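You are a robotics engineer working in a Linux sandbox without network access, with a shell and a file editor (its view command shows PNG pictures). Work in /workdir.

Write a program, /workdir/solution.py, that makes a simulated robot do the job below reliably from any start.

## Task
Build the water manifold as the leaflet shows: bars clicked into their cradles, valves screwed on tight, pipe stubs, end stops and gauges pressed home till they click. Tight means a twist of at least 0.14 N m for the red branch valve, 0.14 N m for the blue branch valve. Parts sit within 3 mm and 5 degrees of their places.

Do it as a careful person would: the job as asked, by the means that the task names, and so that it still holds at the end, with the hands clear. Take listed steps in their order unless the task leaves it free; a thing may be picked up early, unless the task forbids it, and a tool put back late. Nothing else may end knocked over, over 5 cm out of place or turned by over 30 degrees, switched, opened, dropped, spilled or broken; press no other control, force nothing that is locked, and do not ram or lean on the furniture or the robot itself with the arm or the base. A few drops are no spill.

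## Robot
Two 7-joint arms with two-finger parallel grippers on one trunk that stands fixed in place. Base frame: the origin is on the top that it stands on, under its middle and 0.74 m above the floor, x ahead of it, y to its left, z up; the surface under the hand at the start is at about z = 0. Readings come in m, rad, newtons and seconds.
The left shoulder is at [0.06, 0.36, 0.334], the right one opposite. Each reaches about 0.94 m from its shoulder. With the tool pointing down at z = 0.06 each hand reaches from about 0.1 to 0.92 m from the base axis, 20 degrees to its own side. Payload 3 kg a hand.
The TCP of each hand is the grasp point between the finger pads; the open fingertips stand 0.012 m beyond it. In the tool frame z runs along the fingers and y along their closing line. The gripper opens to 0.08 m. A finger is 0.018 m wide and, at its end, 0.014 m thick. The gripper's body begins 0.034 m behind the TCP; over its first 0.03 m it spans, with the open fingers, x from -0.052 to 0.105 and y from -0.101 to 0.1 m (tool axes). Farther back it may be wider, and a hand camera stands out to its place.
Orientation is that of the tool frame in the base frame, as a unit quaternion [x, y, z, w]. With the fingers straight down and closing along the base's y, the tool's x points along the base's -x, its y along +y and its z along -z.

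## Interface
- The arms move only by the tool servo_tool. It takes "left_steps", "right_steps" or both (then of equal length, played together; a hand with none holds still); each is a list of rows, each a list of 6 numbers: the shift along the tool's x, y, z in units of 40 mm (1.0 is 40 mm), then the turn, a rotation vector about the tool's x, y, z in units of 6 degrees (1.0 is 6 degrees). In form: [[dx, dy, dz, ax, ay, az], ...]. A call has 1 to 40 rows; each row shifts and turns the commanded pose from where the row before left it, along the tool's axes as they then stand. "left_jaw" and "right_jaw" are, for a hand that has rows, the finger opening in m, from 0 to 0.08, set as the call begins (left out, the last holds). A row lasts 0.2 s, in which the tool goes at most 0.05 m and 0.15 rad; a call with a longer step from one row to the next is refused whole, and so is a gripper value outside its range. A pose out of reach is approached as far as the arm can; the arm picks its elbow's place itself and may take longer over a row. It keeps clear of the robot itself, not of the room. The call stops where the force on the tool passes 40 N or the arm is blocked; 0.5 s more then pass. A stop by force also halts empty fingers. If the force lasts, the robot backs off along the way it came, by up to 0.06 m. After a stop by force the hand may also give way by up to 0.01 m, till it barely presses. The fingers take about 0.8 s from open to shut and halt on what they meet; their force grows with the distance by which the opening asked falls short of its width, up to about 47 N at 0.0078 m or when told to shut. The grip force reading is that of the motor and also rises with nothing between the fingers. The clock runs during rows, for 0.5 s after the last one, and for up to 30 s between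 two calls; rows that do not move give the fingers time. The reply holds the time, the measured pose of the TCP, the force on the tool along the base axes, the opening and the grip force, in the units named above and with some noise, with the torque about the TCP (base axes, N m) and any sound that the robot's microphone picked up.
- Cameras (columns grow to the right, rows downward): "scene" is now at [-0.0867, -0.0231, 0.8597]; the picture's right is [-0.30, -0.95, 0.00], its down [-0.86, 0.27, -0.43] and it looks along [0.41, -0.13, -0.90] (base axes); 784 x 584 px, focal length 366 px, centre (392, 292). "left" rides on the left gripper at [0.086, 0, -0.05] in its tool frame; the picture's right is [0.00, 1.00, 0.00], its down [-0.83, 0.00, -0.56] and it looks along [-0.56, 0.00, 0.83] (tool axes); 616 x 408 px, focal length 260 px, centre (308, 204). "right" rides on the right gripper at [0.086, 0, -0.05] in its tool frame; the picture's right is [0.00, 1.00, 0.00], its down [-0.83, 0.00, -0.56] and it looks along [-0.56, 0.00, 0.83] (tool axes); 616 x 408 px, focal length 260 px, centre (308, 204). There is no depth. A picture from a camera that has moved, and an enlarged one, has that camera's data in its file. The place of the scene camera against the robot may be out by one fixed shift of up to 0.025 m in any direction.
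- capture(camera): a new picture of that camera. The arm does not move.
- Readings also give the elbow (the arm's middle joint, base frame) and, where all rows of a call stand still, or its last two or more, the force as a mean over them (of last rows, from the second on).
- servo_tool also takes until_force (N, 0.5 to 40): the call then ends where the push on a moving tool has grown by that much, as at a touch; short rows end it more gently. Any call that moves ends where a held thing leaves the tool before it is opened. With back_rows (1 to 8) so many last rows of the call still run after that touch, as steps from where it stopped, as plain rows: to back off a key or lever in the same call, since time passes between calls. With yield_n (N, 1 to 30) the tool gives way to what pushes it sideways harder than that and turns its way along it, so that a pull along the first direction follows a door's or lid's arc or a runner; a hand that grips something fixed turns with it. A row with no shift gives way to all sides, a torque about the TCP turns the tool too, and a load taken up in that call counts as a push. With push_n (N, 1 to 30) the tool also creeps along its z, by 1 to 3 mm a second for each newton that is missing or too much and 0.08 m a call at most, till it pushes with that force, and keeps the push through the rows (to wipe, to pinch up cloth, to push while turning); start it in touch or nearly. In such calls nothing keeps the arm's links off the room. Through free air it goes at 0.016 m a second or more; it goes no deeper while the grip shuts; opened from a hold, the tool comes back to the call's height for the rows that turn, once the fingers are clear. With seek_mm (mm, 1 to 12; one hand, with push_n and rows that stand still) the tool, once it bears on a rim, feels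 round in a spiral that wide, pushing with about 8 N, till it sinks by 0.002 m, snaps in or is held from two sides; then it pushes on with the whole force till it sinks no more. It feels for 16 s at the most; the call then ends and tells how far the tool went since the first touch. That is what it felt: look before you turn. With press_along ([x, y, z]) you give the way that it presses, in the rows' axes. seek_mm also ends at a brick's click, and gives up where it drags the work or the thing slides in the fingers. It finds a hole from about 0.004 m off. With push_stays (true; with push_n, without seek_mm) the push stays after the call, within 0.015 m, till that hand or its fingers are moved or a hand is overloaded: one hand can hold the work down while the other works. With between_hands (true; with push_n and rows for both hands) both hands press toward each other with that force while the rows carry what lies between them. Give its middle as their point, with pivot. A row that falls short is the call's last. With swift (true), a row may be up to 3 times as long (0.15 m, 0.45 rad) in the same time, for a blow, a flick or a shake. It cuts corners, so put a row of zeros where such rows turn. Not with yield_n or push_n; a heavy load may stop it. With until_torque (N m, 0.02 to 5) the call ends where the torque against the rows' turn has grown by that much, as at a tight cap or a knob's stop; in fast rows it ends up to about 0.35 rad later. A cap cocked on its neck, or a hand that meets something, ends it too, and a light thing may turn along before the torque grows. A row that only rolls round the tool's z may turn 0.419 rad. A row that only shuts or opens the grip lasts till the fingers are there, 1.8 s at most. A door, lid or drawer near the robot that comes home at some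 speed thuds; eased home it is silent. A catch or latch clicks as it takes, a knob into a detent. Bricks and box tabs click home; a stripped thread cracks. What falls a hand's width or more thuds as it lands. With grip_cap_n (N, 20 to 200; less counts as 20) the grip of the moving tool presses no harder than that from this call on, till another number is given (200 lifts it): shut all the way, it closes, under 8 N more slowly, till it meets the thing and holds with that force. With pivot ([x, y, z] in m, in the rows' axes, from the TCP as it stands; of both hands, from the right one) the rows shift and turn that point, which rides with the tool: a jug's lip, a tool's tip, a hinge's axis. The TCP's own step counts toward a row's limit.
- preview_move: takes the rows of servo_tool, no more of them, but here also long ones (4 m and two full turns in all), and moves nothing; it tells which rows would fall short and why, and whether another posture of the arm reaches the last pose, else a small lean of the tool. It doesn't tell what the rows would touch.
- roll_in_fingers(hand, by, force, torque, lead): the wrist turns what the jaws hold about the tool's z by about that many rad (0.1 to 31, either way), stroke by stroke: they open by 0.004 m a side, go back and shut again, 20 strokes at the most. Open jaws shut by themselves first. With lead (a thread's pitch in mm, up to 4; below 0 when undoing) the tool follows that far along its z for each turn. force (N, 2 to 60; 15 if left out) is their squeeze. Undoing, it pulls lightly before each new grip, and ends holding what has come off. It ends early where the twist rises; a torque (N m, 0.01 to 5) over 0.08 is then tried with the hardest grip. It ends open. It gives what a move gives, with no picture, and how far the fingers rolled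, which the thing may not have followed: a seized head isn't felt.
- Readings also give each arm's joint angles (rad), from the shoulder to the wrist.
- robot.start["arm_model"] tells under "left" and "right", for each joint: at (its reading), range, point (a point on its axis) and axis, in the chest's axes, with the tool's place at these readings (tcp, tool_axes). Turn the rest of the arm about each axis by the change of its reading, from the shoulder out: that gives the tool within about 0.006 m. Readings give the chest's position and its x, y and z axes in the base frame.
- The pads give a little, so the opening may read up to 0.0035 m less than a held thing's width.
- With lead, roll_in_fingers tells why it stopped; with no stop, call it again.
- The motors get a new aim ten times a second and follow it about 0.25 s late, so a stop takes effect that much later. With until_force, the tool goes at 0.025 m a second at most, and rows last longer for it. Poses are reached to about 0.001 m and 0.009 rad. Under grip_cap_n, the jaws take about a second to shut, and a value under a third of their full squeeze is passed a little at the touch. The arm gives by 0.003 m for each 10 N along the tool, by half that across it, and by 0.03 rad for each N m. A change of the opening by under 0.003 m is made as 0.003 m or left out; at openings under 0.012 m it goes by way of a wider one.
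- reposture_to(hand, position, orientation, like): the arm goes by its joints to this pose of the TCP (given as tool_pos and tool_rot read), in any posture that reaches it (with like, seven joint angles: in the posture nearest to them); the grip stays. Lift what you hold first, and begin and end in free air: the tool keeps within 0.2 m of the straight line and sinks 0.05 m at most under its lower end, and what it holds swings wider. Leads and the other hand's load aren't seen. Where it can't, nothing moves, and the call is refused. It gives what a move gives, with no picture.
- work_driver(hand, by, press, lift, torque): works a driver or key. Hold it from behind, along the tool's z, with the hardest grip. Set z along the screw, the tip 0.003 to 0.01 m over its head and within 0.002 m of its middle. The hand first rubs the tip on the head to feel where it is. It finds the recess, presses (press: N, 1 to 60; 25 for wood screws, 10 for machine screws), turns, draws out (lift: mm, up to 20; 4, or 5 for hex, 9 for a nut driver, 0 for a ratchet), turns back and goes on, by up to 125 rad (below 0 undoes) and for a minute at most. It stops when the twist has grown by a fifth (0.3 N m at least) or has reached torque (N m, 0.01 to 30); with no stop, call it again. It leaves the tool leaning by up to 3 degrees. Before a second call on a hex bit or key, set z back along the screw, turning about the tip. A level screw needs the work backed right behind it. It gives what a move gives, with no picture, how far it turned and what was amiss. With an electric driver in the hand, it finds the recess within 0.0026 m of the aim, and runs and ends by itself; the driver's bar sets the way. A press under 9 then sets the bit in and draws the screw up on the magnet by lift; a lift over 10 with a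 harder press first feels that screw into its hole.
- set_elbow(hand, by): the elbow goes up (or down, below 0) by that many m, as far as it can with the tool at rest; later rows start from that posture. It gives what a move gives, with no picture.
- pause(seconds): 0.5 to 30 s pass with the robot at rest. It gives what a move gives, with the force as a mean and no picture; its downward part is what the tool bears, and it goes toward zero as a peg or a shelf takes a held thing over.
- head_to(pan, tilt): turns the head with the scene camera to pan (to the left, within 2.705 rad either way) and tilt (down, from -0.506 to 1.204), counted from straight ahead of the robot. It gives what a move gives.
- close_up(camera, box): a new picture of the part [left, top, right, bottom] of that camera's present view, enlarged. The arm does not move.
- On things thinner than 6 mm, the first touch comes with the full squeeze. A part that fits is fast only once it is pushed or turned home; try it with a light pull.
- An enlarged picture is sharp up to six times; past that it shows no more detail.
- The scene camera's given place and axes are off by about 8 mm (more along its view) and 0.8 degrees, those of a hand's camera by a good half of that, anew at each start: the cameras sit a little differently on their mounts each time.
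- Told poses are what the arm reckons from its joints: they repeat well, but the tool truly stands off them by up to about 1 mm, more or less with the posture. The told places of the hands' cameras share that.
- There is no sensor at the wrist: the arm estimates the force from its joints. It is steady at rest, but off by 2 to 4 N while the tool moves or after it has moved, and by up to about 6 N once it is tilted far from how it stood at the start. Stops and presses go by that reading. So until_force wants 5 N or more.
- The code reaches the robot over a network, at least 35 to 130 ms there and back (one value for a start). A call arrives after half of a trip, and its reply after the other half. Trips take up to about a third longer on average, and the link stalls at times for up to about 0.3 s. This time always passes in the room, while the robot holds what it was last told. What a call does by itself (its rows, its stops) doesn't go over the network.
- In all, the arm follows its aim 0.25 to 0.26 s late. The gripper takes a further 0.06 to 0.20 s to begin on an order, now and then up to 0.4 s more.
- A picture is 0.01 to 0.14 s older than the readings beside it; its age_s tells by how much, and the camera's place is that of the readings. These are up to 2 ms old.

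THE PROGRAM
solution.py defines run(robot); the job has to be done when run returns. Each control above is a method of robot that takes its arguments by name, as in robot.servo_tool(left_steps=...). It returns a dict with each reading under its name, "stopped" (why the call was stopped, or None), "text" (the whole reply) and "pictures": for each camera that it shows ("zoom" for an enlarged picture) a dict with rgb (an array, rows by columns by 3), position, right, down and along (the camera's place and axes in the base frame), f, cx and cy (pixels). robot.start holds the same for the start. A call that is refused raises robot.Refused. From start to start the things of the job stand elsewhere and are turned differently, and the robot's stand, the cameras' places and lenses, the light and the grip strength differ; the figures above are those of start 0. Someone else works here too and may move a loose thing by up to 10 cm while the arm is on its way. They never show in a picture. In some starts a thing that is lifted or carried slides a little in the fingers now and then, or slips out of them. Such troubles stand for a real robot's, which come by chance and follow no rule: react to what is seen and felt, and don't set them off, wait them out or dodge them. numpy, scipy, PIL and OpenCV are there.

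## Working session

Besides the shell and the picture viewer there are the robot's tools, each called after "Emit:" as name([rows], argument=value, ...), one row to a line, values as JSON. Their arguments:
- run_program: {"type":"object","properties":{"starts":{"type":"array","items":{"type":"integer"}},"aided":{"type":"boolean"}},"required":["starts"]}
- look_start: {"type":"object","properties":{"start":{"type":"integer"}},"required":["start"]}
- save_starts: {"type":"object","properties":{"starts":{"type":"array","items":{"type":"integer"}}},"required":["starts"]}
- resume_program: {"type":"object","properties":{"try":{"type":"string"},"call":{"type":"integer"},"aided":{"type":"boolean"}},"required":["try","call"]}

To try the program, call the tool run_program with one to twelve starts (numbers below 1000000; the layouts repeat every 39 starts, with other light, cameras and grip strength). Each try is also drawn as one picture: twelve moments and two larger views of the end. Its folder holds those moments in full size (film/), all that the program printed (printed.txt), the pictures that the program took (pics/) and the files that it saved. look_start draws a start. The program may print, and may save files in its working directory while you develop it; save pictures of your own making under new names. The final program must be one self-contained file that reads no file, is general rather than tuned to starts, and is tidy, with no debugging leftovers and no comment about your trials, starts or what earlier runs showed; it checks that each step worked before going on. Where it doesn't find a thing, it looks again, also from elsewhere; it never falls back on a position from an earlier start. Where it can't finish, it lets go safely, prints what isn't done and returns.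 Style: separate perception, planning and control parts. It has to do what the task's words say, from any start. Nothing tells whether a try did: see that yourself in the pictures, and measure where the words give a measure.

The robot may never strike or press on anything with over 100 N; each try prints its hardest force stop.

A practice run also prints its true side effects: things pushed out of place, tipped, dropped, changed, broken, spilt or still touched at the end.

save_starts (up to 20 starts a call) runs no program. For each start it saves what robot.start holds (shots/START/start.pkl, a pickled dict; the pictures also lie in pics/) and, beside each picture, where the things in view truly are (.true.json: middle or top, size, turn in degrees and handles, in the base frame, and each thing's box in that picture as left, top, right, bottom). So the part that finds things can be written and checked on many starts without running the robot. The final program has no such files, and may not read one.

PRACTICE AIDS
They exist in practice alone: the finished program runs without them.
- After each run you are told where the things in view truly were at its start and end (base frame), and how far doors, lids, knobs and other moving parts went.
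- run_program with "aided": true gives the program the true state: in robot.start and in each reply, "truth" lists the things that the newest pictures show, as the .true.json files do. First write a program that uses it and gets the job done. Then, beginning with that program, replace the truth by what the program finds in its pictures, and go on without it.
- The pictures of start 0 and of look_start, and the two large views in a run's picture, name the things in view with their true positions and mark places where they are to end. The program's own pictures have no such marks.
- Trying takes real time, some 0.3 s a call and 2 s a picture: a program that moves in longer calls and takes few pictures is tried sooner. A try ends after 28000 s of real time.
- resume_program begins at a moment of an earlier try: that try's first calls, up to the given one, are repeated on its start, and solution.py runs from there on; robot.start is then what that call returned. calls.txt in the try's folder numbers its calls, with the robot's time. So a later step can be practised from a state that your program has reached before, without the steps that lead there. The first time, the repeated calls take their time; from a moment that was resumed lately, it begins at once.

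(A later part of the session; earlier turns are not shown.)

```bash
cd /workdir && ls && wc -l src/*.py
```

```text
dev
pics
runs
shots
solution.py
src
start0
v
   124 src/00_head.py
    82 src/10_solids.py
   159 src/12_parts.py
   124 src/20_view.py
   201 src/24_fit.py
   238 src/26_find.py
    96 src/30_scene.py
   142 src/40_kin.py
   178 src/42_room.py
    66 src/44_station.py
   114 src/46_grasp.py
   291 src/48_plan.py
   166 src/60_body.py
   138 src/62_pilot.py
   337 src/70_skills.py
   145 src/80_job.py
  2601 total
```

```bash
cd /workdir && cat src/00_head.py src/10_solids.py src/12_parts.py
```

```text
"""Builds the water manifold of the leaflet with a two-armed robot."""
import functools
import itertools
from collections import Counter
from dataclasses import dataclass, field

import cv2
import numpy as np
from scipy.spatial import ConvexHull, KDTree
from scipy.spatial.transform import Rotation

MM = 0.001
DEG = np.pi / 180
HANDS = ("left", "right")
EX, EY, EZ = np.eye(3)
ALL_ROUND = np.arange(24) * 15 * DEG


def other(hand):
    return HANDS[hand == "left"]


# ======================================================================================
# Geometry
# ======================================================================================

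def without(things, thing):
    return [t for t in things if t is not thing]


def unit(v):
    v = np.asarray(v, float)
    return v / np.maximum(np.linalg.norm(v, axis=-1, keepdims=True), 1e-12)


def wrap(angle):
    return (angle + np.pi) % (2 * np.pi) - np.pi


def rot(axis, angle):
    """Rotation matrices about one unit axis, for one angle or an array of them."""
    k = np.array([[0, -axis[2], axis[1]], [axis[2], 0, -axis[0]], [-axis[1], axis[0], 0]])
    a = np.asarray(angle, float)[..., None, None]
    return np.eye(3) + np.sin(a) * k + (1 - np.cos(a)) * (k @ k)


def frame(R=np.eye(3), p=(0, 0, 0)):
    """4 x 4 poses from rotations and positions."""
    R, p = np.asarray(R, float), np.asarray(p, float)
    T = np.zeros(np.broadcast_shapes(R.shape[:-2], p.shape[:-1]) + (4, 4))
    T[..., :3, :3], T[..., :3, 3], T[..., 3, 3] = R, p, 1
    return T


def shift(x=0.0, y=0.0, z=0.0):
    return frame(p=(x, y, z))


def spin(axis, angle, point=(0, 0, 0)):
    """Poses that turn about the line through a point."""
    R = rot(axis, angle)
    return frame(R, np.asarray(point, float) - R @ np.asarray(point, float))


def turn_onto(u, v):
    """The least turn that brings one direction onto another."""
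    return spin(unit(np.cross(u, v)), np.arccos(np.clip(unit(u) @ unit(v), -1, 1)))


def twist(v):
    """The pose of a small step: three shifts and a rotation vector."""
    return frame(Rotation.from_rotvec(v[3:]).as_matrix(), v[:3])


def inverse(T):
    Rt = np.swapaxes(T[..., :3, :3], -1, -2)
    return frame(Rt, -(Rt @ T[..., :3, 3:])[..., 0])


def carry(T, points):
    """Points (n x 3, or a single one) moved by one pose or a stack of poses."""
    points = np.asarray(points, float)
    if points.ndim == 1:
        return T[..., :3, :3] @ points + T[..., :3, 3]
    return points @ np.swapaxes(T[..., :3, :3], -1, -2) + T[..., None, :3, 3]


def rotvec(R):
    return Rotation.from_matrix(R).as_rotvec()


def gap(A, B):
    """Distance and angle between two poses."""
    return np.linalg.norm(A[:3, 3] - B[:3, 3]), np.linalg.norm(rotvec(A[:3, :3].T @ B[:3, :3]))


def between(A, B, n):
    """n poses on the straight way from A to B, the last being B."""
    s = np.arange(1, n + 1)[:, None] / n
    turn = Rotation.from_rotvec(s * rotvec(A[:3, :3].T @ B[:3, :3])).as_matrix()
    return frame(A[:3, :3] @ turn, A[:3, 3] + s * (B[:3, 3] - A[:3, 3]))


def within(points, area, margin=0.0):
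    """Whether points lie over an area, given by two corners, and this far from its edge."""
    xy = np.asarray(points)[..., :2]
    return ((xy > np.add(area[0], margin)) & (xy < np.subtract(area[1], margin))).all(-1)


def heading(v):
    return np.arctan2(v[1], v[0])


def flat(angle):
    return np.array([np.cos(angle), np.sin(angle), 0.0])


def pointing_down(yaw):
    """Tool axes with the fingers straight down; the hand camera looks toward the yaw."""
    return rot(EZ, yaw) @ np.diag([-1.0, 1.0, -1.0])


def raised(T, height):
    return shift(z=height) @ T


# ======================================================================================
# Shapes (built in mm, kept in m)
# ======================================================================================

BENCH, WOOD, BRASS, RED, BLUE, WHITE, GREY = range(7)
ANY = 7  # a surface whose colour tells nothing


class Solid:
    """A convex body of one colour."""

    def __init__(self, colour, corners):
        self.colour, self.corners = colour, np.asarray(corners, float) * MM
        hull = ConvexHull(self.corners)
        self.planes = np.unique(hull.equations.round(7) + 0.0, axis=0)
        self.faces = self.corners[hull.simplices]

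    def surface(self, spacing):
        """Points all over the surface, those on the rims of the faces first."""
        rims, inside = [self.corners], []
        for face in self.faces:
            n = int(np.linalg.norm(face - np.roll(face, 1, 0), axis=1).max() / spacing) + 2
            i, j = np.triu_indices(n + 1)
            weights = np.c_[i, j - i, n - j] / n
            rims.append(weights[weights.min(1) == 0] @ face)
            inside.append(weights[weights.min(1) > 0] @ face)
        return np.concatenate(rims + inside)


def box(colour, x, y, z, pose=np.eye(4)):
    return Solid(colour, carry(pose, list(itertools.product(x, y, z))))


def lathe(colour, profile, sides=24, pose=np.eye(4)):
    """A body of revolution about z from (radius, z) pairs."""
    a = np.arange(sides) * 2 * np.pi / sides
    rings = [np.stack([r * np.cos(a), r * np.sin(a), np.full(sides, z)], -1) for r, z in profile]
    return Solid(colour, carry(pose, np.concatenate(rings)))


def rod(colour, radius, z0, z1, sides=24, pose=np.eye(4)):
    return lathe(colour, [(radius, z0), (radius, z1)], sides, pose)


class Shape:
    """A set of solids that move together."""

    def __init__(self, solids, spacing=4 * MM):
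        self.solids, self.spacing = solids, spacing
        self.colours = np.array([s.colour for s in solids])
        self.corners = np.concatenate([s.corners for s in solids])
        self.middle = (self.corners.min(0) + self.corners.max(0)) / 2
        self.radius = np.linalg.norm(self.corners - self.middle, axis=1).max()
        most = max(len(s.planes) for s in solids)
        self.planes = np.array([np.resize(s.planes, (most, 4)) for s in solids])

    def points(self):
        """Evenly spread points of the surface."""
        points = np.concatenate([s.surface(self.spacing) for s in self.solids])
        return points[np.unique(np.floor(points / self.spacing), axis=0, return_index=True)[1]]

    def cores(self):
        """Points well inside the solids."""
        return np.concatenate([0.3 * s.corners[::1 + len(s.corners) // 12] + 0.7 * s.corners.mean(0) for s in self.solids])

    def distance(self, points):
        """How far points in the shape's frame lie outside it; near its edges this errs low."""
        heights = self.planes[..., :3] @ points.T + self.planes[..., 3:]
        return heights.max(1).min(0)

    def hit(self, origin, rays):
        """Distance along each unit ray to each solid, inf where it misses."""
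        slope = self.planes[..., :3] @ rays.T
        height = (self.planes[..., :3] @ origin + self.planes[..., 3])[..., None]
        t = -height / np.where(np.abs(slope) < 1e-9, 1e-9, slope)
        enter = np.where(slope < -1e-9, t, -np.inf).max(1)
        leave = np.where(slope < -1e-9, np.inf, t).min(1)
        return np.where((enter < leave) & (enter > 0), enter, np.inf).T


# ======================================================================================
# The things of the job
# ======================================================================================

ROWS = {RED: -47.3 * MM, BLUE: 47.3 * MM}  # the bars' places across the board
BOARD_TOP, CRADLE_FLOOR = 12 * MM, 20 * MM
STUD_PITCH = 80 * MM
BAR_TOP, STUD_TOP, VALVE_TOP = 28 * MM, 40 * MM, 58 * MM
RACK_HOLES, RACK_FLOOR, RACK_TOP = (-60 * MM, 0.0, 60 * MM), 5 * MM, 25 * MM
LENGTHS = {"short stub": 70 * MM, "long stub": 100 * MM}
PARTS = Counter({("end stop", BRASS): 4, ("gauge", WHITE): 2, **{
    (kind, colour): count for colour in ROWS for kind, count in
    (("bar", 1), ("valve", 3), ("short stub", 2), ("long stub", 1))}})
ROUND = ("short stub", "long stub", "end stop", "gauge")
ON_SIDE = spin(EY, np.pi / 2)  # lays a thing's z along x


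def board_shape():
    solids = [box(WOOD, (-88.3, 88.3), (-150, 150), (0, 12))]
    for (colour, x), end in itertools.product(ROWS.items(), (1, -1)):
        at = shift(x / MM)
        solids += [box(colour, (-19, 19), (end * 90.8, end * 120.4), (12, 19.5), at),
                   box(colour, (-19, 19), (end * 116, end * 120.4), (19.5, 30.3), at)]
        solids += [box(colour, (side * 14.8, side * 19), (end * 90.8, end * 116), (19.5, 35), at) for side in (1, -1)]
    return Shape(solids, 5 * MM)


def bar_shape(colour):
    ends = (-114, -50, -30, 30, 50, 114)
    section = [(side * y, 14 + up * z) for y, z in ((14, 11.5), (13.3, 13.3), (11.5, 14)) for side in (1, -1) for up in (1, -1)]
    solids = [Solid(colour if k % 2 else BRASS, [(x, y, z) for x in ends[k:k + 2] for y, z in section]) for k in range(5)]
    return Shape(solids + [rod(BRASS, 10.25, 28, 40, 16, shift(x)) for x in (-80, 0, 80)])


def valve_shape(colour):
    """The lever stands out along x."""
    return Shape([rod(BRASS, 16.17, 0, 14, 6), rod(BRASS, 12.9, 14, 39), rod(BRASS, 12, 39, 53.3),
                  rod(colour, 12.6, 53.3, 58), rod(BRASS, 9.6, 57, 58.1),
                  rod(ANY, 8, 57.5, 58.2, 12), rod(ANY, 10.5, -0.05, 1, 12),
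                  rod(BRASS, 4.2, 12, 18, 8, shift(z=28) @ ON_SIDE),
                  Solid(colour, [(x, y * (5 - cut), 28 + z * (15.3 - cut)) for x, cut in
                                 ((18, 1.2), (19.3, 0), (22.9, 0), (24.2, 1.2)) for y in (1, -1) for z in (1, -1)])])


def leaflet_shape():
    """The card, which faces -x, and the room that its easel takes."""
    card = box(WHITE, (0, 1), (-214, 214), (0, 306), shift(z=2) @ spin(EY, 30 * DEG))
    easel = Solid(ANY, [(x, y, z) for x, z in ((2, 0), (155, 265), (170, 0)) for y in (-212, 212)])
    return Shape([card, easel], 8 * MM)


def arm_foot_shape():
    """The fixed foot of an arm with the column above it, a little larger than it is."""
    plate = [(x, side * y, z) for x, y in ((78, 20), (60, 55), (10, 83), (-60, 100), (-160, 66))
             for side in (1, -1) for z in (0, 25)]
    hood = lathe(ANY, [(74, 0), (74, 60), (64, 145)], 16).corners / MM
    return Shape([Solid(ANY, np.r_[plate, hood, [(-130, 55, 115), (-130, -55, 115)]]), rod(ANY, 63, 145, 250, 16)], 7 * MM)


def mast_shape():
    """The post of the scene camera, with room for its head."""
    neck = Solid(ANY, [(x, y, z) for front, z in ((42, 70), (16, 220)) for x in (-170, front) for y in (-40, 40)])
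    return Shape([rod(ANY, 54, 0, 70, 12), neck, box(ANY, (-170, 20), (-40, 40), (220, 700)),
                  box(ANY, (-200, 40), (-130, 130), (700, 960))], 12 * MM)


@functools.cache
def shape_of(kind, colour):
    if kind in LENGTHS:
        length = LENGTHS[kind] / MM
        return Shape([rod(colour, 8, 0, length), rod(ANY, 6, -0.02, 1, 12), rod(ANY, 6, length - 1, length + 0.02, 12)], 3 * MM)
    return {"board": board_shape,
            "leaflet": leaflet_shape,
            "arm foot": arm_foot_shape,
            "mast": mast_shape,
            "clutter": lambda: Shape([box(ANY, (-60, 840), (-950, 950), (105, 110))], 25 * MM),
            "back of the bench": lambda: Shape([Solid(ANY, [(x, y, z) for y in (-620, 620) for x, z in
                                                            ((500, 110), (590, 275), (840, 275))])], 25 * MM),
            "bar": lambda: bar_shape(colour),
            "valve": lambda: valve_shape(colour),
            "rack": lambda: Shape([box(WOOD, (-85.3, 85.3), (-22.8, 22.8), (0, 24.5))]),
            "end stop": lambda: Shape([rod(ANY, 12.4, 0, 3.5), lathe(BRASS, [(12.3, 3.5), (12.4, 22.5), (10.2, 25)])]),
            "gauge": lambda: Shape([rod(ANY, 12.4, 0, 3.5), rod(BRASS, 12.2, 3.5, 25), rod(ANY, 20.9, 25, 39),
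                                    rod(WHITE, 20.5, 39, 40)])}[kind]()


@dataclass
class Rest:
    """A way to rest on the bench, with the range of its distinct turns and a step through them."""
    pose: np.ndarray
    turns: float
    step: float


@functools.cache
def rest_poses(kind):
    def resting(turn, turns=2 * np.pi, step=15 * DEG):
        shape = shape_of(kind, RED)
        x, y, _ = carry(turn, shape.middle)
        return Rest(shift(-x, -y, -carry(turn, shape.corners)[:, 2].min()) @ turn, turns, step)
    upright, over = np.eye(4), spin(EX, np.pi)
    if kind == "bar":
        return [resting(upright, np.pi, 4 * DEG), resting(spin(EX, np.pi / 2), step=4 * DEG)]
    if kind == "valve":
        return [resting(upright, step=30 * DEG), resting(over, step=30 * DEG)] + [
            resting(ON_SIDE @ spin(EZ, roll * DEG)) for roll in (90, -90, 150, -150, 60, -60)]
    if kind in LENGTHS:
        return [resting(ON_SIDE, np.pi, 8 * DEG), resting(upright, DEG)]
    if kind in ("end stop", "gauge"):
        tilt = spin(EY, -19 * DEG if kind == "gauge" else 0)
        return [resting(upright, DEG), resting(over, DEG), resting(tilt @ ON_SIDE, step=20 * DEG)]
    return [resting(upright, np.pi, 5 * DEG) if kind == "rack" else resting(upright, step=6 * DEG)]


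@dataclass(eq=False)
class Thing:
    """Something in the room, with its pose in the base frame."""
    kind: str
    colour: int
    pose: np.ndarray
    shape: Shape = None

    def __post_init__(self):
        self.shape = self.shape or shape_of(self.kind, self.colour)

    def __str__(self):
        return {RED: "red ", BLUE: "blue "}.get(self.colour, "") + self.kind

    @property
    def middle(self):
        return carry(self.pose, self.shape.middle)

    @property
    def axis(self):
        return self.pose[:3, 2]

    @property
    def points(self):
        return carry(self.pose, self.shape.points)

    @property
    def racked(self):
        return self.kind in LENGTHS and self.axis[2] > 0.9 and self.pose[2, 3] > RACK_FLOOR / 2


@functools.cache
def hand_shape(opening_mm):
    """The gripper in the tool's frame: two fingers, body, box and camera."""
    solids = []
    for side in (1, -1):
        def finger(outline):
            return Solid(ANY, [(x * half, side * (opening_mm / 2 + y), z) for half, y, z in outline for x in (1, -1)])
        solids += [finger([(9, y, z) for y in (0, 14.3) for z in (-6, 12)]),
                   finger([(9.5, 4, -6), (9.5, 15.5, -2), (10.5, 26.5, -20), (10.5, 26.5, -34), (10.5, 9, -34)])]
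    return Shape(solids + [box(ANY, (-21, 21), (-104, 104), (-112, -34)), box(ANY, (-53, -21), (-17, 17), (-82, -44)),
                           box(ANY, (21, 80), (-6, 6), (-100, -68)),
                           box(ANY, (-13, 13), (-15, 15), (-13, 13), shift(93, 0, -66) @ spin(EY, -34 * DEG))])
```

```bash
cd /workdir && cat src/44_station.py src/46_grasp.py
```

```text
# ======================================================================================
# Planning: where a hand can work
# ======================================================================================

@dataclass
class Station:
    """A tool pose to work at, the posture there, and the one from which the hand comes straight down."""
    hand: str
    tool: np.ndarray
    lift: float
    low: np.ndarray
    posture: np.ndarray
    cost: float

    @property
    def hover(self):
        return raised(self.tool, self.lift)


def crowding(room, tools, load, lift, least=2 * MM):
    """What it costs to bring the hand down to these poses past the things; inf where it can't."""
    cost = np.zeros(len(tools))
    for height in np.r_[0, np.arange(0.02, lift + 0.019, 0.02)]:
        ok = np.flatnonzero(np.isfinite(cost))
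        if len(ok):
            free, over_bench = room.hand_clearance(raised(tools[ok], height), load)
            tight = np.where((free > least) & (over_bench > 1.2 * MM), 5 * np.exp(-(free - 2 * MM) / (4 * MM)), np.inf)
            cost[ok] = np.maximum(cost[ok], tight)
    return cost


def stations(room, tools, load, lift, now):
    """The best station for each tool pose, or None; `now` is the arm's present posture."""
    arm, best = room.arm, [None] * len(tools)
    costs = crowding(room, tools, load, lift)
    usable = np.flatnonzero(np.isfinite(costs))
    if not len(usable):
        return best
    index, q = arm.postures(tools[usable])
    keep = arm.margin(q) > 0.03
    index, q = usable[index[keep]], q[keep]
    travel = 0.03 * ((q - now) ** 2 @ (2, 2, 2, 1, 1, 1, 0.3))
    order = np.lexsort((arm.strain(q) + travel, index))
    index, q, travel = index[order], q[order], travel[order]
    rank = np.arange(len(index)) - np.searchsorted(index, index)
    for first, last in ((0, 2), (2, 8), (8, 32)):
        chosen = np.flatnonzero((rank >= first) & (rank < last) & np.array([b is None for b in best])[index])
        posture, worst = q[chosen], np.zeros(len(chosen))
        for height in np.linspace(0, lift, int(lift / 0.03) + 2):
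            if not len(chosen):
                break
            posture, reached = arm.follow(posture, raised(tools[index[chosen]], height))
            free = room.link_clearance(posture, load)
            worst = np.maximum(worst, arm.strain(posture) + 3 * np.exp(-np.maximum(free, 0) / (10 * MM)))
            ok = reached & (arm.margin(posture) > 0.02) & (free > 0)
            chosen, posture, worst = chosen[ok], posture[ok], worst[ok]
        for k, low, high, cost in zip(index[chosen], q[chosen], posture, worst + travel[chosen] + costs[index[chosen]]):
            if best[k] is None or cost < best[k].cost:
                best[k] = Station(arm.hand, tools[k], lift, low, high, cost)
    return best


def cheapest(options):
    return min((o for o in options if o is not None), key=lambda o: o.cost, default=None)


# ======================================================================================
# Planning: ways to take hold
# ======================================================================================

# How high on a part's axis the TCP lies when it takes the part from above, and the width there.
TOP_GRIPS = {"bar": (41.5 * MM, 20 * MM), "valve": (57 * MM, 24.5 * MM), "short stub": (60 * MM, 16 * MM),
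             "long stub": (90 * MM, 16 * MM), "end stop": (18 * MM, 24.8 * MM), "gauge": (33 * MM, 42 * MM)}
LEANS = np.array([0, 15, -15, 30, -30, 45]) * DEG
RIGHTING_LEANS = np.array([44, 39, 48, -28, -23, -31]) * DEG
TIP_GAP = 2.2 * MM  # the fingertips keep this far above what a thing rests on


@dataclass
class Grasp:
    """A tool pose in which a hand takes a thing as it rests."""
    tool: np.ndarray
    width: float
    cost: float
    lifts: bool = True  # if not, it is only good for sliding the thing
    hold: np.ndarray = None  # the thing's pose in the tool's frame, once the pads have squared it

    @property
    def opening(self):
        return min(self.width + 13 * MM, 80 * MM)


def standing(thing):
    return bool(thing.axis[2] > 0.9)


def finger_reach(lean):
    """How far the fingertips of a leaning hand stand below its TCP, and beside it."""
    c, s = np.cos(lean), abs(np.sin(lean))
    return 12 * MM * c + 9 * MM * s, 12 * MM * s + 9 * MM * c


def grasp_at(place, floor, yaw, lean, width, cost):
    """A grasp with the hand leant toward the yaw (which lifts its camera) and its fingertips above a floor."""
    height = max(place[2], floor + finger_reach(lean)[0] + TIP_GAP)
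    return Grasp(frame(pointing_down(yaw) @ rot(EY, lean), (*place[:2], height)), width, cost)


def grasps_from_above(thing, floor):
    """Grasps of the upper end of a thing that stands on either end."""
    height, width = TOP_GRIPS[thing.kind]
    leans, cost = LEANS, 0.0
    if thing.kind == "bar":
        floor, cost = floor + BAR_TOP - 0.5 * MM, 3.0
    elif not standing(thing):
        height, width = 5 * MM, 30 * MM if thing.kind == "valve" else 24.8 * MM
        leans = np.r_[LEANS, 50 * DEG, 58 * DEG]
    place = carry(thing.pose, height * EZ)
    return [grasp_at(place, floor, yaw, lean, width, cost + 5 * abs(lean)) for lean in leans for yaw in ALL_ROUND]


def grasps_across(thing, floor, place, width, direction, cost):
    """Grasps whose fingers close square to a direction."""
    return [grasp_at(carry(thing.pose, place), floor, heading(direction) + turn, lean, width, cost + 5 * abs(lean))
            for turn in (0, np.pi) for lean in LEANS]


def righting_grasps(thing, floor):
    """Grasps of a lying thing's top end, leant so that a quarter turn of the hand stands it up."""
    height, width = TOP_GRIPS[thing.kind]
    found = []
    for lean in RIGHTING_LEANS:
        beside = finger_reach(lean)[1]
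        along = {"bar": BAR_TOP + 2 * MM + beside, "valve": 45.8 * MM + beside, "end stop": 22 * MM}.get(thing.kind, height)
        found.append(grasp_at(carry(thing.pose, along * EZ), floor, heading(thing.axis) + np.pi * (lean < 0), lean,
                              width, 4 * abs(lean - (44 if lean > 0 else -28) * DEG) + (lean < 0)))
    return found


def bar_grasps(bar, floor):
    found = grasps_from_above(bar, floor) if standing(bar) else righting_grasps(bar, floor)
    for x in np.array([0, 20, -20, 40, -40, 55, -55, 80, -80, 103, -103]) * MM:
        from_stud = abs((x + STUD_PITCH / 2) % STUD_PITCH - STUD_PITCH / 2)
        width = STUD_TOP if from_stud < 12 * MM and not standing(bar) else BAR_TOP
        place = (x, 0, 18 * MM if standing(bar) else width / 2)
        if standing(bar) or not 5 * MM < from_stud < 22 * MM:
            for grasp in grasps_across(bar, floor, place, width, bar.pose[:3, 0], min(abs(x) / 0.028, 2.5) ** 2):
                grasp.lifts = abs(x) < 0.06
                found.append(grasp)
    return found


def lying_grasps(thing, floor):
    height, width = TOP_GRIPS[thing.kind]
    length = thing.shape.corners[:, 2].max()
    found = righting_grasps(thing, floor)
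    place = (0, 0, height if thing.kind in ("valve", "gauge") else length / 2)
    found += grasps_across(thing, floor, place, width, thing.axis, 1)
    if thing.kind == "valve":
        found += grasps_across(thing, floor, (0, 0, 1.5 * MM), 31 * MM, thing.axis, 2)
        if abs(thing.pose[2, 0]) < 0.3:
            found += grasps_across(thing, floor, (5.6 * MM, 0, 28 * MM), 37 * MM, thing.axis, 1)
    sideways = np.cross(thing.axis, EZ)
    for aside in (0, 4 * MM, -4 * MM) if length < 72 * MM else ():
        place = length / 2 * EZ + aside * sideways @ thing.pose[:3, :3]
        found += grasps_across(thing, floor, place, length, sideways, 1.5 + 200 * abs(aside))
    return found


def grasps(thing):
    """All the ways to take a thing, whatever stands round it."""
    ways = bar_grasps if thing.kind == "bar" else grasps_from_above if abs(thing.axis[2]) > 0.8 else lying_grasps
    found = ways(thing, thing.points[:, 2].min())
    for grasp in found:
        hold = inverse(grasp.tool) @ thing.pose
        axis = hold[:3, 2]
        grasp.hold = turn_onto(axis, axis * (EY if abs(axis[1]) > 0.7 else 1 - EY)) @ hold
    return found
```

```bash
cd /workdir && cat src/48_plan.py
```

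```text
# ======================================================================================
# Planning: the leaflet's steps, and the moves that take a part to its place
# ======================================================================================

# How far each part's lower end lies under the rim of what it goes on, when it is home.
DEPTHS = {"bar": 15.5 * MM, "valve": STUD_TOP - BAR_TOP, "short stub": 20 * MM, "long stub": 20 * MM,
          "end stop": 19.5 * MM, "gauge": 19.5 * MM}
PICK_LIFT = 0.07


@dataclass(eq=False)
class Place:
    """Where a part belongs, on which other place, and how far that step has got."""
    part: Thing
    base: "Place" = None
    clicks: int = 0  # the count of clicks at which the part is home
    turns: float = 0.0  # how far it has been screwed
    tight: bool = False
    done: bool = False

    @property
    def goals(self):
        """The poses that are as good as the part's own."""
        turns = {"bar": (0, np.pi), "valve": (0,)}.get(self.part.kind, ALL_ROUND)
        return self.part.pose @ spin(EZ, np.array(turns))


def leaflet_steps(board):
    """The places in the leaflet's order; the long stubs go at opposite ends of the two rows."""
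    places = []

    def add(kind, colour, pose, base):
        places.append(Place(Thing(kind, colour, pose), base))
        return places[-1]
    for colour, x in reversed(ROWS.items()):
        bar = add("bar", colour, board.pose @ shift(x, 0, CRADLE_FLOOR) @ spin(EZ, np.pi / 2), None)
        for k in (-1, 0, 1):
            valve = add("valve", colour, bar.part.pose @ shift(k * STUD_PITCH, 0, BAR_TOP) @ spin(EZ, np.pi / 2), bar)
            kind = "long stub" if k == (1 if colour == RED else -1) else "short stub"
            stub = add(kind, colour, valve.part.pose @ shift(z=VALVE_TOP - DEPTHS[kind]), valve)
            cap = ("gauge", WHITE) if kind == "long stub" else ("end stop", BRASS)
            add(*cap, stub.part.pose @ shift(z=LENGTHS[kind] - DEPTHS[cap[0]]), stub)
    return sorted(places, key=lambda p: list(DEPTHS).index(p.part.kind))


@dataclass
class Move:
    """One hand takes a thing and leaves it in a new pose; `way` is "mount", "carry" or "slide"."""
    thing: Thing
    grasp: Grasp
    pick: Station
    drop: Station
    way: str

    def __post_init__(self):
        self.hand = self.pick.hand
        self.target = self.drop.tool @ self.grasp.hold
        self.cost = self.grasp.cost + self.pick.cost + self.drop.cost


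def lean_of(tools):
    return np.arccos(np.clip(-tools[..., 2, 2], -1, 1))


def unreadiness(pose):
    """How many quarter turns it takes to stand a thing up."""
    return int(pose[2, 2] < 0.8) + int(pose[2, 2] < -0.8)


def varied(moves, count=3):
    """The best few of some moves that differ in where or how they leave a thing."""
    found = []
    for move in sorted(moves, key=lambda m: m.cost):
        if len(found) < count and all(np.dot(gap(move.target, m.target), (12, 0.7)) > 1 for m in found):
            found.append(move)
    return found


def rested(thing, grasp, righted):
    """The tool pose that sets a thing down on the origin, turned toward upright or as it was; None if none does."""
    thing = Thing(thing.kind, thing.colour, grasp.tool @ grasp.hold)
    if not righted:
        turn = turn_onto(thing.pose[:3, :3] @ at_rest(thing.kind, thing.pose, 0)[2, :3], EZ)
    elif thing.axis[2] < -0.8:
        turn = spin(grasp.tool[:3, 1], -80 * DEG * np.sign(grasp.tool[2, 0]))
    else:
        turn = turn_onto(thing.axis, EZ)
    closing = (turn @ grasp.tool)[:3, 1]
    if abs(closing[2]) > 0.1:
        if righted:
            return None
        turn = turn_onto(closing, closing * (1 - EZ)) @ turn  # the thing rolls into its rest by itself
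    turn = spin(EZ, -heading((turn @ grasp.tool)[:3, 1])) @ turn
    tool, bottom = turn @ grasp.tool, carry(turn, thing.points)[:, 2].min()
    fall = max(bottom + TIP_GAP - carry(tool, Load(grasp.opening).shape.corners)[:, 2].min(), 0)
    stands = thing.kind != "end stop" and not unreadiness(turn @ thing.pose)
    if fall > (1 if stands else 6) * MM or lean_of(tool) > 70 * DEG:
        return None
    return shift(*-carry(turn, thing.middle)[:2], fall - bottom) @ tool


class Workspace:
    """What one hand can do with one thing among the others."""

    def __init__(self, planner, hand, thing, others):
        self.planner, self.hand, self.thing, self.others = planner, hand, thing, others
        self.room = planner.room(hand, others)

    def picks(self):
        """The grasps that the hand can get to, with their stations, the best first."""
        room, found = self.planner.room(self.hand, self.others + [self.thing]), []
        for opening, group in itertools.groupby(sorted(grasps(self.thing), key=lambda g: g.width), lambda g: g.opening):
            group = list(group)
            found += zip(group, self.planner.stations(room, [g.tool for g in group], opening, PICK_LIFT))
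        return sorted((p for p in found if p[1]), key=lambda p: p[0].cost + p[1].cost)

    def moves(self, options, lift, way):
        """Moves for a list of options, each a grasp, its station, the tool pose to end in, and a cost."""
        found = []
        for opening in {option[0].opening for option in options}:
            group = [option for option in options if option[0].opening == opening]
            drops = self.planner.stations(self.room, [option[2] for option in group], opening, lift)
            for (grasp, pick, _, cost), drop in zip(group, drops):
                if drop:
                    drop.cost += cost
                    found.append(Move(self.thing, grasp, pick, drop, way))
        return found

    def mountings(self, place, most_lean):
        options = [(grasp, pick, tool, 5 * lean_of(tool)) for grasp, pick in self.picks if grasp.lifts
                   for tool in place.goals @ inverse(grasp.hold)
                   if lean_of(tool) < most_lean and abs(tool[2, 1]) < 0.1]
        return sorted(self.moves(options[:150], DEPTHS[self.thing.kind] + 0.03, "mount"), key=lambda m: m.cost)[:2]

    def spots(self, fitters, count=8):
        """Open places in easy reach of this arm and of one that goes on from there, with their costs."""
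        def stretch(arm):
            return ((np.linalg.norm(grid - arm.foot[:2], axis=1) - 0.45) / 0.2) ** 2
        scene = self.planner.scene
        grid = np.stack(np.meshgrid(*(np.arange(a, b, 0.02) for a, b in zip(*scene.bench))), -1).reshape(-1, 2)
        grid = grid[within(grid, scene.bench, 0.09) & (grid[:, 0] > 0.17)]
        free = KDTree(self.room.points[:, :2]).query(grid)[0]
        cost = 4 * np.exp(-(free - 0.04) / 0.04) + np.linalg.norm(grid - self.thing.middle[:2], axis=1)
        cost += stretch(self.room.arm) + np.min([stretch(arm) for arm in fitters or [self.room.arm]], axis=0)
        cost[free < 0.04] = np.inf
        found = []
        while len(found) < count and np.isfinite(cost.min()):
            found.append((np.r_[grid[cost.argmin()], 0], cost.min()))
            cost[np.linalg.norm(grid - found[-1][0][:2], axis=1) < 0.09] = np.inf
        if self.thing.kind == "bar" and fitters:
            found += [(carry(scene.board.pose, (0, y, BOARD_TOP)), 2.0) for y in (0, 0.04, -0.04)]
        return found

    def set_downs(self, righted, fitters):
        rests = [(grasp, pick, rested(self.thing, grasp, righted)) for grasp, pick in self.picks if grasp.lifts]
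        rests = [(*r, 15 * max(lean_of(r[2]) - 56 * DEG, 0)) for r in rests if r[2] is not None]
        options, spots = [], self.spots(fitters) if rests else []
        for grasp, pick, rest, steep in sorted(rests, key=lambda r: r[0].cost + r[1].cost + r[3])[:4]:
            points = Load(grasp.opening, self.thing, grasp.hold).points
            for (spot, cost), yaw in itertools.product(spots, ALL_ROUND[::2]):
                tool = shift(*spot) @ spin(EZ, yaw) @ rest
                placed = carry(tool, points)
                free = self.room.nearest(placed[placed[:, 2] > spot[2] * 2.2], 0.06).min()
                if free > 0.012 and within(placed, self.room.bench, 0.04).all():
                    options.append((grasp, pick, tool, steep + cost + 2 * np.exp(-(free - 0.012) / 0.015)))
        return varied(self.moves(options, 0.05, "carry"))

    def slides(self):
        """Moves that pull the thing along the bench into the open."""
        options, arm = [], self.room.arm
        for grasp, pick in self.picks[:2]:
            load = Load(grasp.width, self.thing, grasp.hold)
            steps = np.array([(d * flat(a), turn) for d in (0.05, 0.1, 0.16) for a in ALL_ROUND[::2]
                              for turn in (0, 0.5, -0.5)], dtype=object)
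            offsets, turns = np.stack(steps[:, 0]), steps[:, 1].astype(float)
            q, ok = np.tile(pick.low, (len(steps), 1)), np.ones(len(steps), bool)
            least = min(self.room.nearest(self.thing.points).min() - 1 * MM, 6 * MM)
            for share in np.linspace(0, 1, 13)[1:]:
                tools = frame(p=share * offsets) @ spin(EZ, share * turns, grasp.tool[:3, 3]) @ grasp.tool
                q, reached = arm.follow(q, tools)
                points = carry(tools, load.points)
                free = self.room.nearest(points).min(1)
                ok &= reached & (arm.margin(q) > 0.02) & (self.room.link_clearance(q, load) > 0) & (free > least)
                ok &= (self.room.hand_clearance(tools, load)[0] > 2 * MM) & within(points, self.room.bench, 0.02).all(1)
            options += [(grasp, pick, tool, 4 * np.exp(-room / 0.015)) for tool, room in zip(tools[ok], free[ok])]
        return varied(self.moves(options, 0.05, "slide"), 4)

    def passable(self, move):
        """Whether the thing can be taken from the one station to the other."""
        load = Load(move.grasp.width, move.thing, move.grasp.hold)
        return move.way == "slide" or Router(self.room, load, move.pick.posture, move.drop.posture).route() is not None


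class Planner:
    """Chooses the next move from what is known of the room."""

    def __init__(self, arms, scene, posture_of):
        self.arms, self.scene, self.posture_of = arms, scene, posture_of
        self.shunned = []  # stations that did not work out

    def room(self, hand, things):
        return Room(self.arms[hand], things, self.arms[other(hand)].balls(PARKS), self.scene.bench)

    def stations(self, room, tools, opening, lift):
        """Stations for some tool poses; those near ones that did not work out cost more."""
        found = stations(room, np.array(tools).reshape(-1, 4, 4), Load(opening), lift, self.posture_of(room.arm.hand))
        for station, bad in itertools.product(filter(None, found), self.shunned):
            distance, angle = gap(station.tool, bad.tool)
            station.cost += 3 * (station.hand == bad.hand and distance < 0.03 and angle < 0.5)
        return found

    def over(self, point, others, opening, lift=0.05):
        """For each hand, its stations that point straight down at a point."""
        tools = frame(pointing_down(ALL_ROUND), point)
        return {hand: list(filter(None, self.stations(self.room(hand, others), tools, opening, lift))) for hand in HANDS}

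    def free_roll(self, station, opening):
        """How far a hand can roll back and on at a station, by its last joint alone."""
        room, load = self.room(station.hand, self.scene.things), Load(opening)
        arm, rolls = room.arm, np.arange(-60, 61) * 5 * DEG
        q = station.low + np.outer(rolls, np.eye(7)[6] * (arm.axes[6] @ arm.tool[:3, 2]))
        clear = (q[:, 6] > arm.low[6] + 0.15) & (q[:, 6] < arm.high[6] - 0.15)
        clear[clear] = room.link_clearance(q[clear], load) > 0
        clear[clear] = np.isfinite(crowding(room, station.tool @ spin(EZ, rolls[clear]), load, station.lift))
        back, on = (np.argmin(np.r_[side, False]) for side in (clear[59::-1], clear[61:]))
        return rolls[60 - back], rolls[60 + on]

    def turning_station(self, point, opening):
        """A station over a point where a hand has room to roll, with that room; None if there is none."""
        options = [(station, *self.free_roll(station, opening)) for found in self.over(point, self.scene.things, opening).values()
                   for station in sorted(found, key=lambda s: s.cost)[:9:2]]
        return min((o for o in options if o[2] - o[1] > 79 * DEG), key=lambda o: o[0].cost + 10 / (o[2] - o[1]), default=None)

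    def fitters(self, place, others):
        """The arms that can work at a place."""
        found = self.over(carry(place.part.pose, TOP_GRIPS[place.part.kind][0] * EZ), others, 0.04)
        return [self.arms[hand] for hand in HANDS if len(found[hand]) > 3]

    def plan(self, thing, place, others, spare, patience=None):
        """The first move of a thing's way to its place, with up to `spare` moves that only shift it.

        Without a place, the thing is just put out of the way.
        """
        spaces = {hand: Workspace(self, hand, thing, others) for hand in HANDS}
        patience = patience or itertools.repeat(True, 24)

        def leads_on(move, left):
            rest = at_rest(thing.kind, move.target, max(carry(move.target, thing.shape.corners)[:, 2].min(), 0))
            return next(patience, False) and self.plan(Thing(thing.kind, thing.colour, rest), place, others, left, patience)

        def first(moves_of, left=None):
            for move in sorted((m for space in spaces.values() for m in moves_of(space)), key=lambda m: m.cost):
                if spaces[move.hand].passable(move) and (left is None or not place or leads_on(move, left)):
                    return move
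            return None
        heavy = thing.kind in ("bar", "valve")
        move = place and first(lambda space: space.mountings(place, (31 if heavy else 63) * DEG))
        if move or (standing(thing) and not spare):
            return move
        fitters = self.fitters(place, others) if place else []
        if not standing(thing) and thing.kind not in LENGTHS:
            move = first(lambda space: space.set_downs(True, fitters), spare)
        if not move and place and thing.kind == "bar":
            move = first(lambda space: space.mountings(place, 63 * DEG))
        if not move and spare:
            move = first(lambda space: space.set_downs(False, fitters), spare - 1) or first(Workspace.slides, spare - 1)
        return move

    def next_move(self, place):
        """A move for the handiest part of the right kind, else one that clears a neighbour away."""
        parts = [t for t in self.scene.loose if (t.kind, t.colour) == (place.part.kind, place.part.colour)]
        parts.sort(key=lambda t: (not self.scene.on_board(t), unreadiness(t.pose), np.linalg.norm(t.middle - place.part.middle)))
        neighbours = [t for t in self.scene.loose if t.kind != "rack" and not t.racked and t not in parts and any(
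            np.linalg.norm(t.middle - part.middle) < 0.06 + part.shape.radius + t.shape.radius for part in parts)]
        strays = list(filter(self.scene.on_board, parts))
        tries = [(t, place, spare) for group in (strays, parts[len(strays):]) for spare in (0, 1, 2) for t in group]
        tries += [(t, None, 1) for t in parts + neighbours]
        moves = (self.plan(thing, goal, without(self.scene.things, thing), spare) for thing, goal, spare in tries)
        return next(filter(None, moves), None)

    def hemmed_in(self, places):
        """The loose parts by the board that the manifold will keep the hands from, once it has grown."""
        board, order = self.scene.board, list(DEPTHS)
        for thing in [t for t in self.scene.loose if t.kind in ("valve", "end stop", "gauge")]:
            if board.shape.distance(carry(inverse(board.pose), thing.points)).min() < 0.09:
                built = self.scene.fixed + [p.part for p in places if order.index(p.part.kind) <= order.index(thing.kind)]
                if not any(g.cost + s.cost < 8 for hand in HANDS for g, s in Workspace(self, hand, thing, built).picks):
                    yield thing
```

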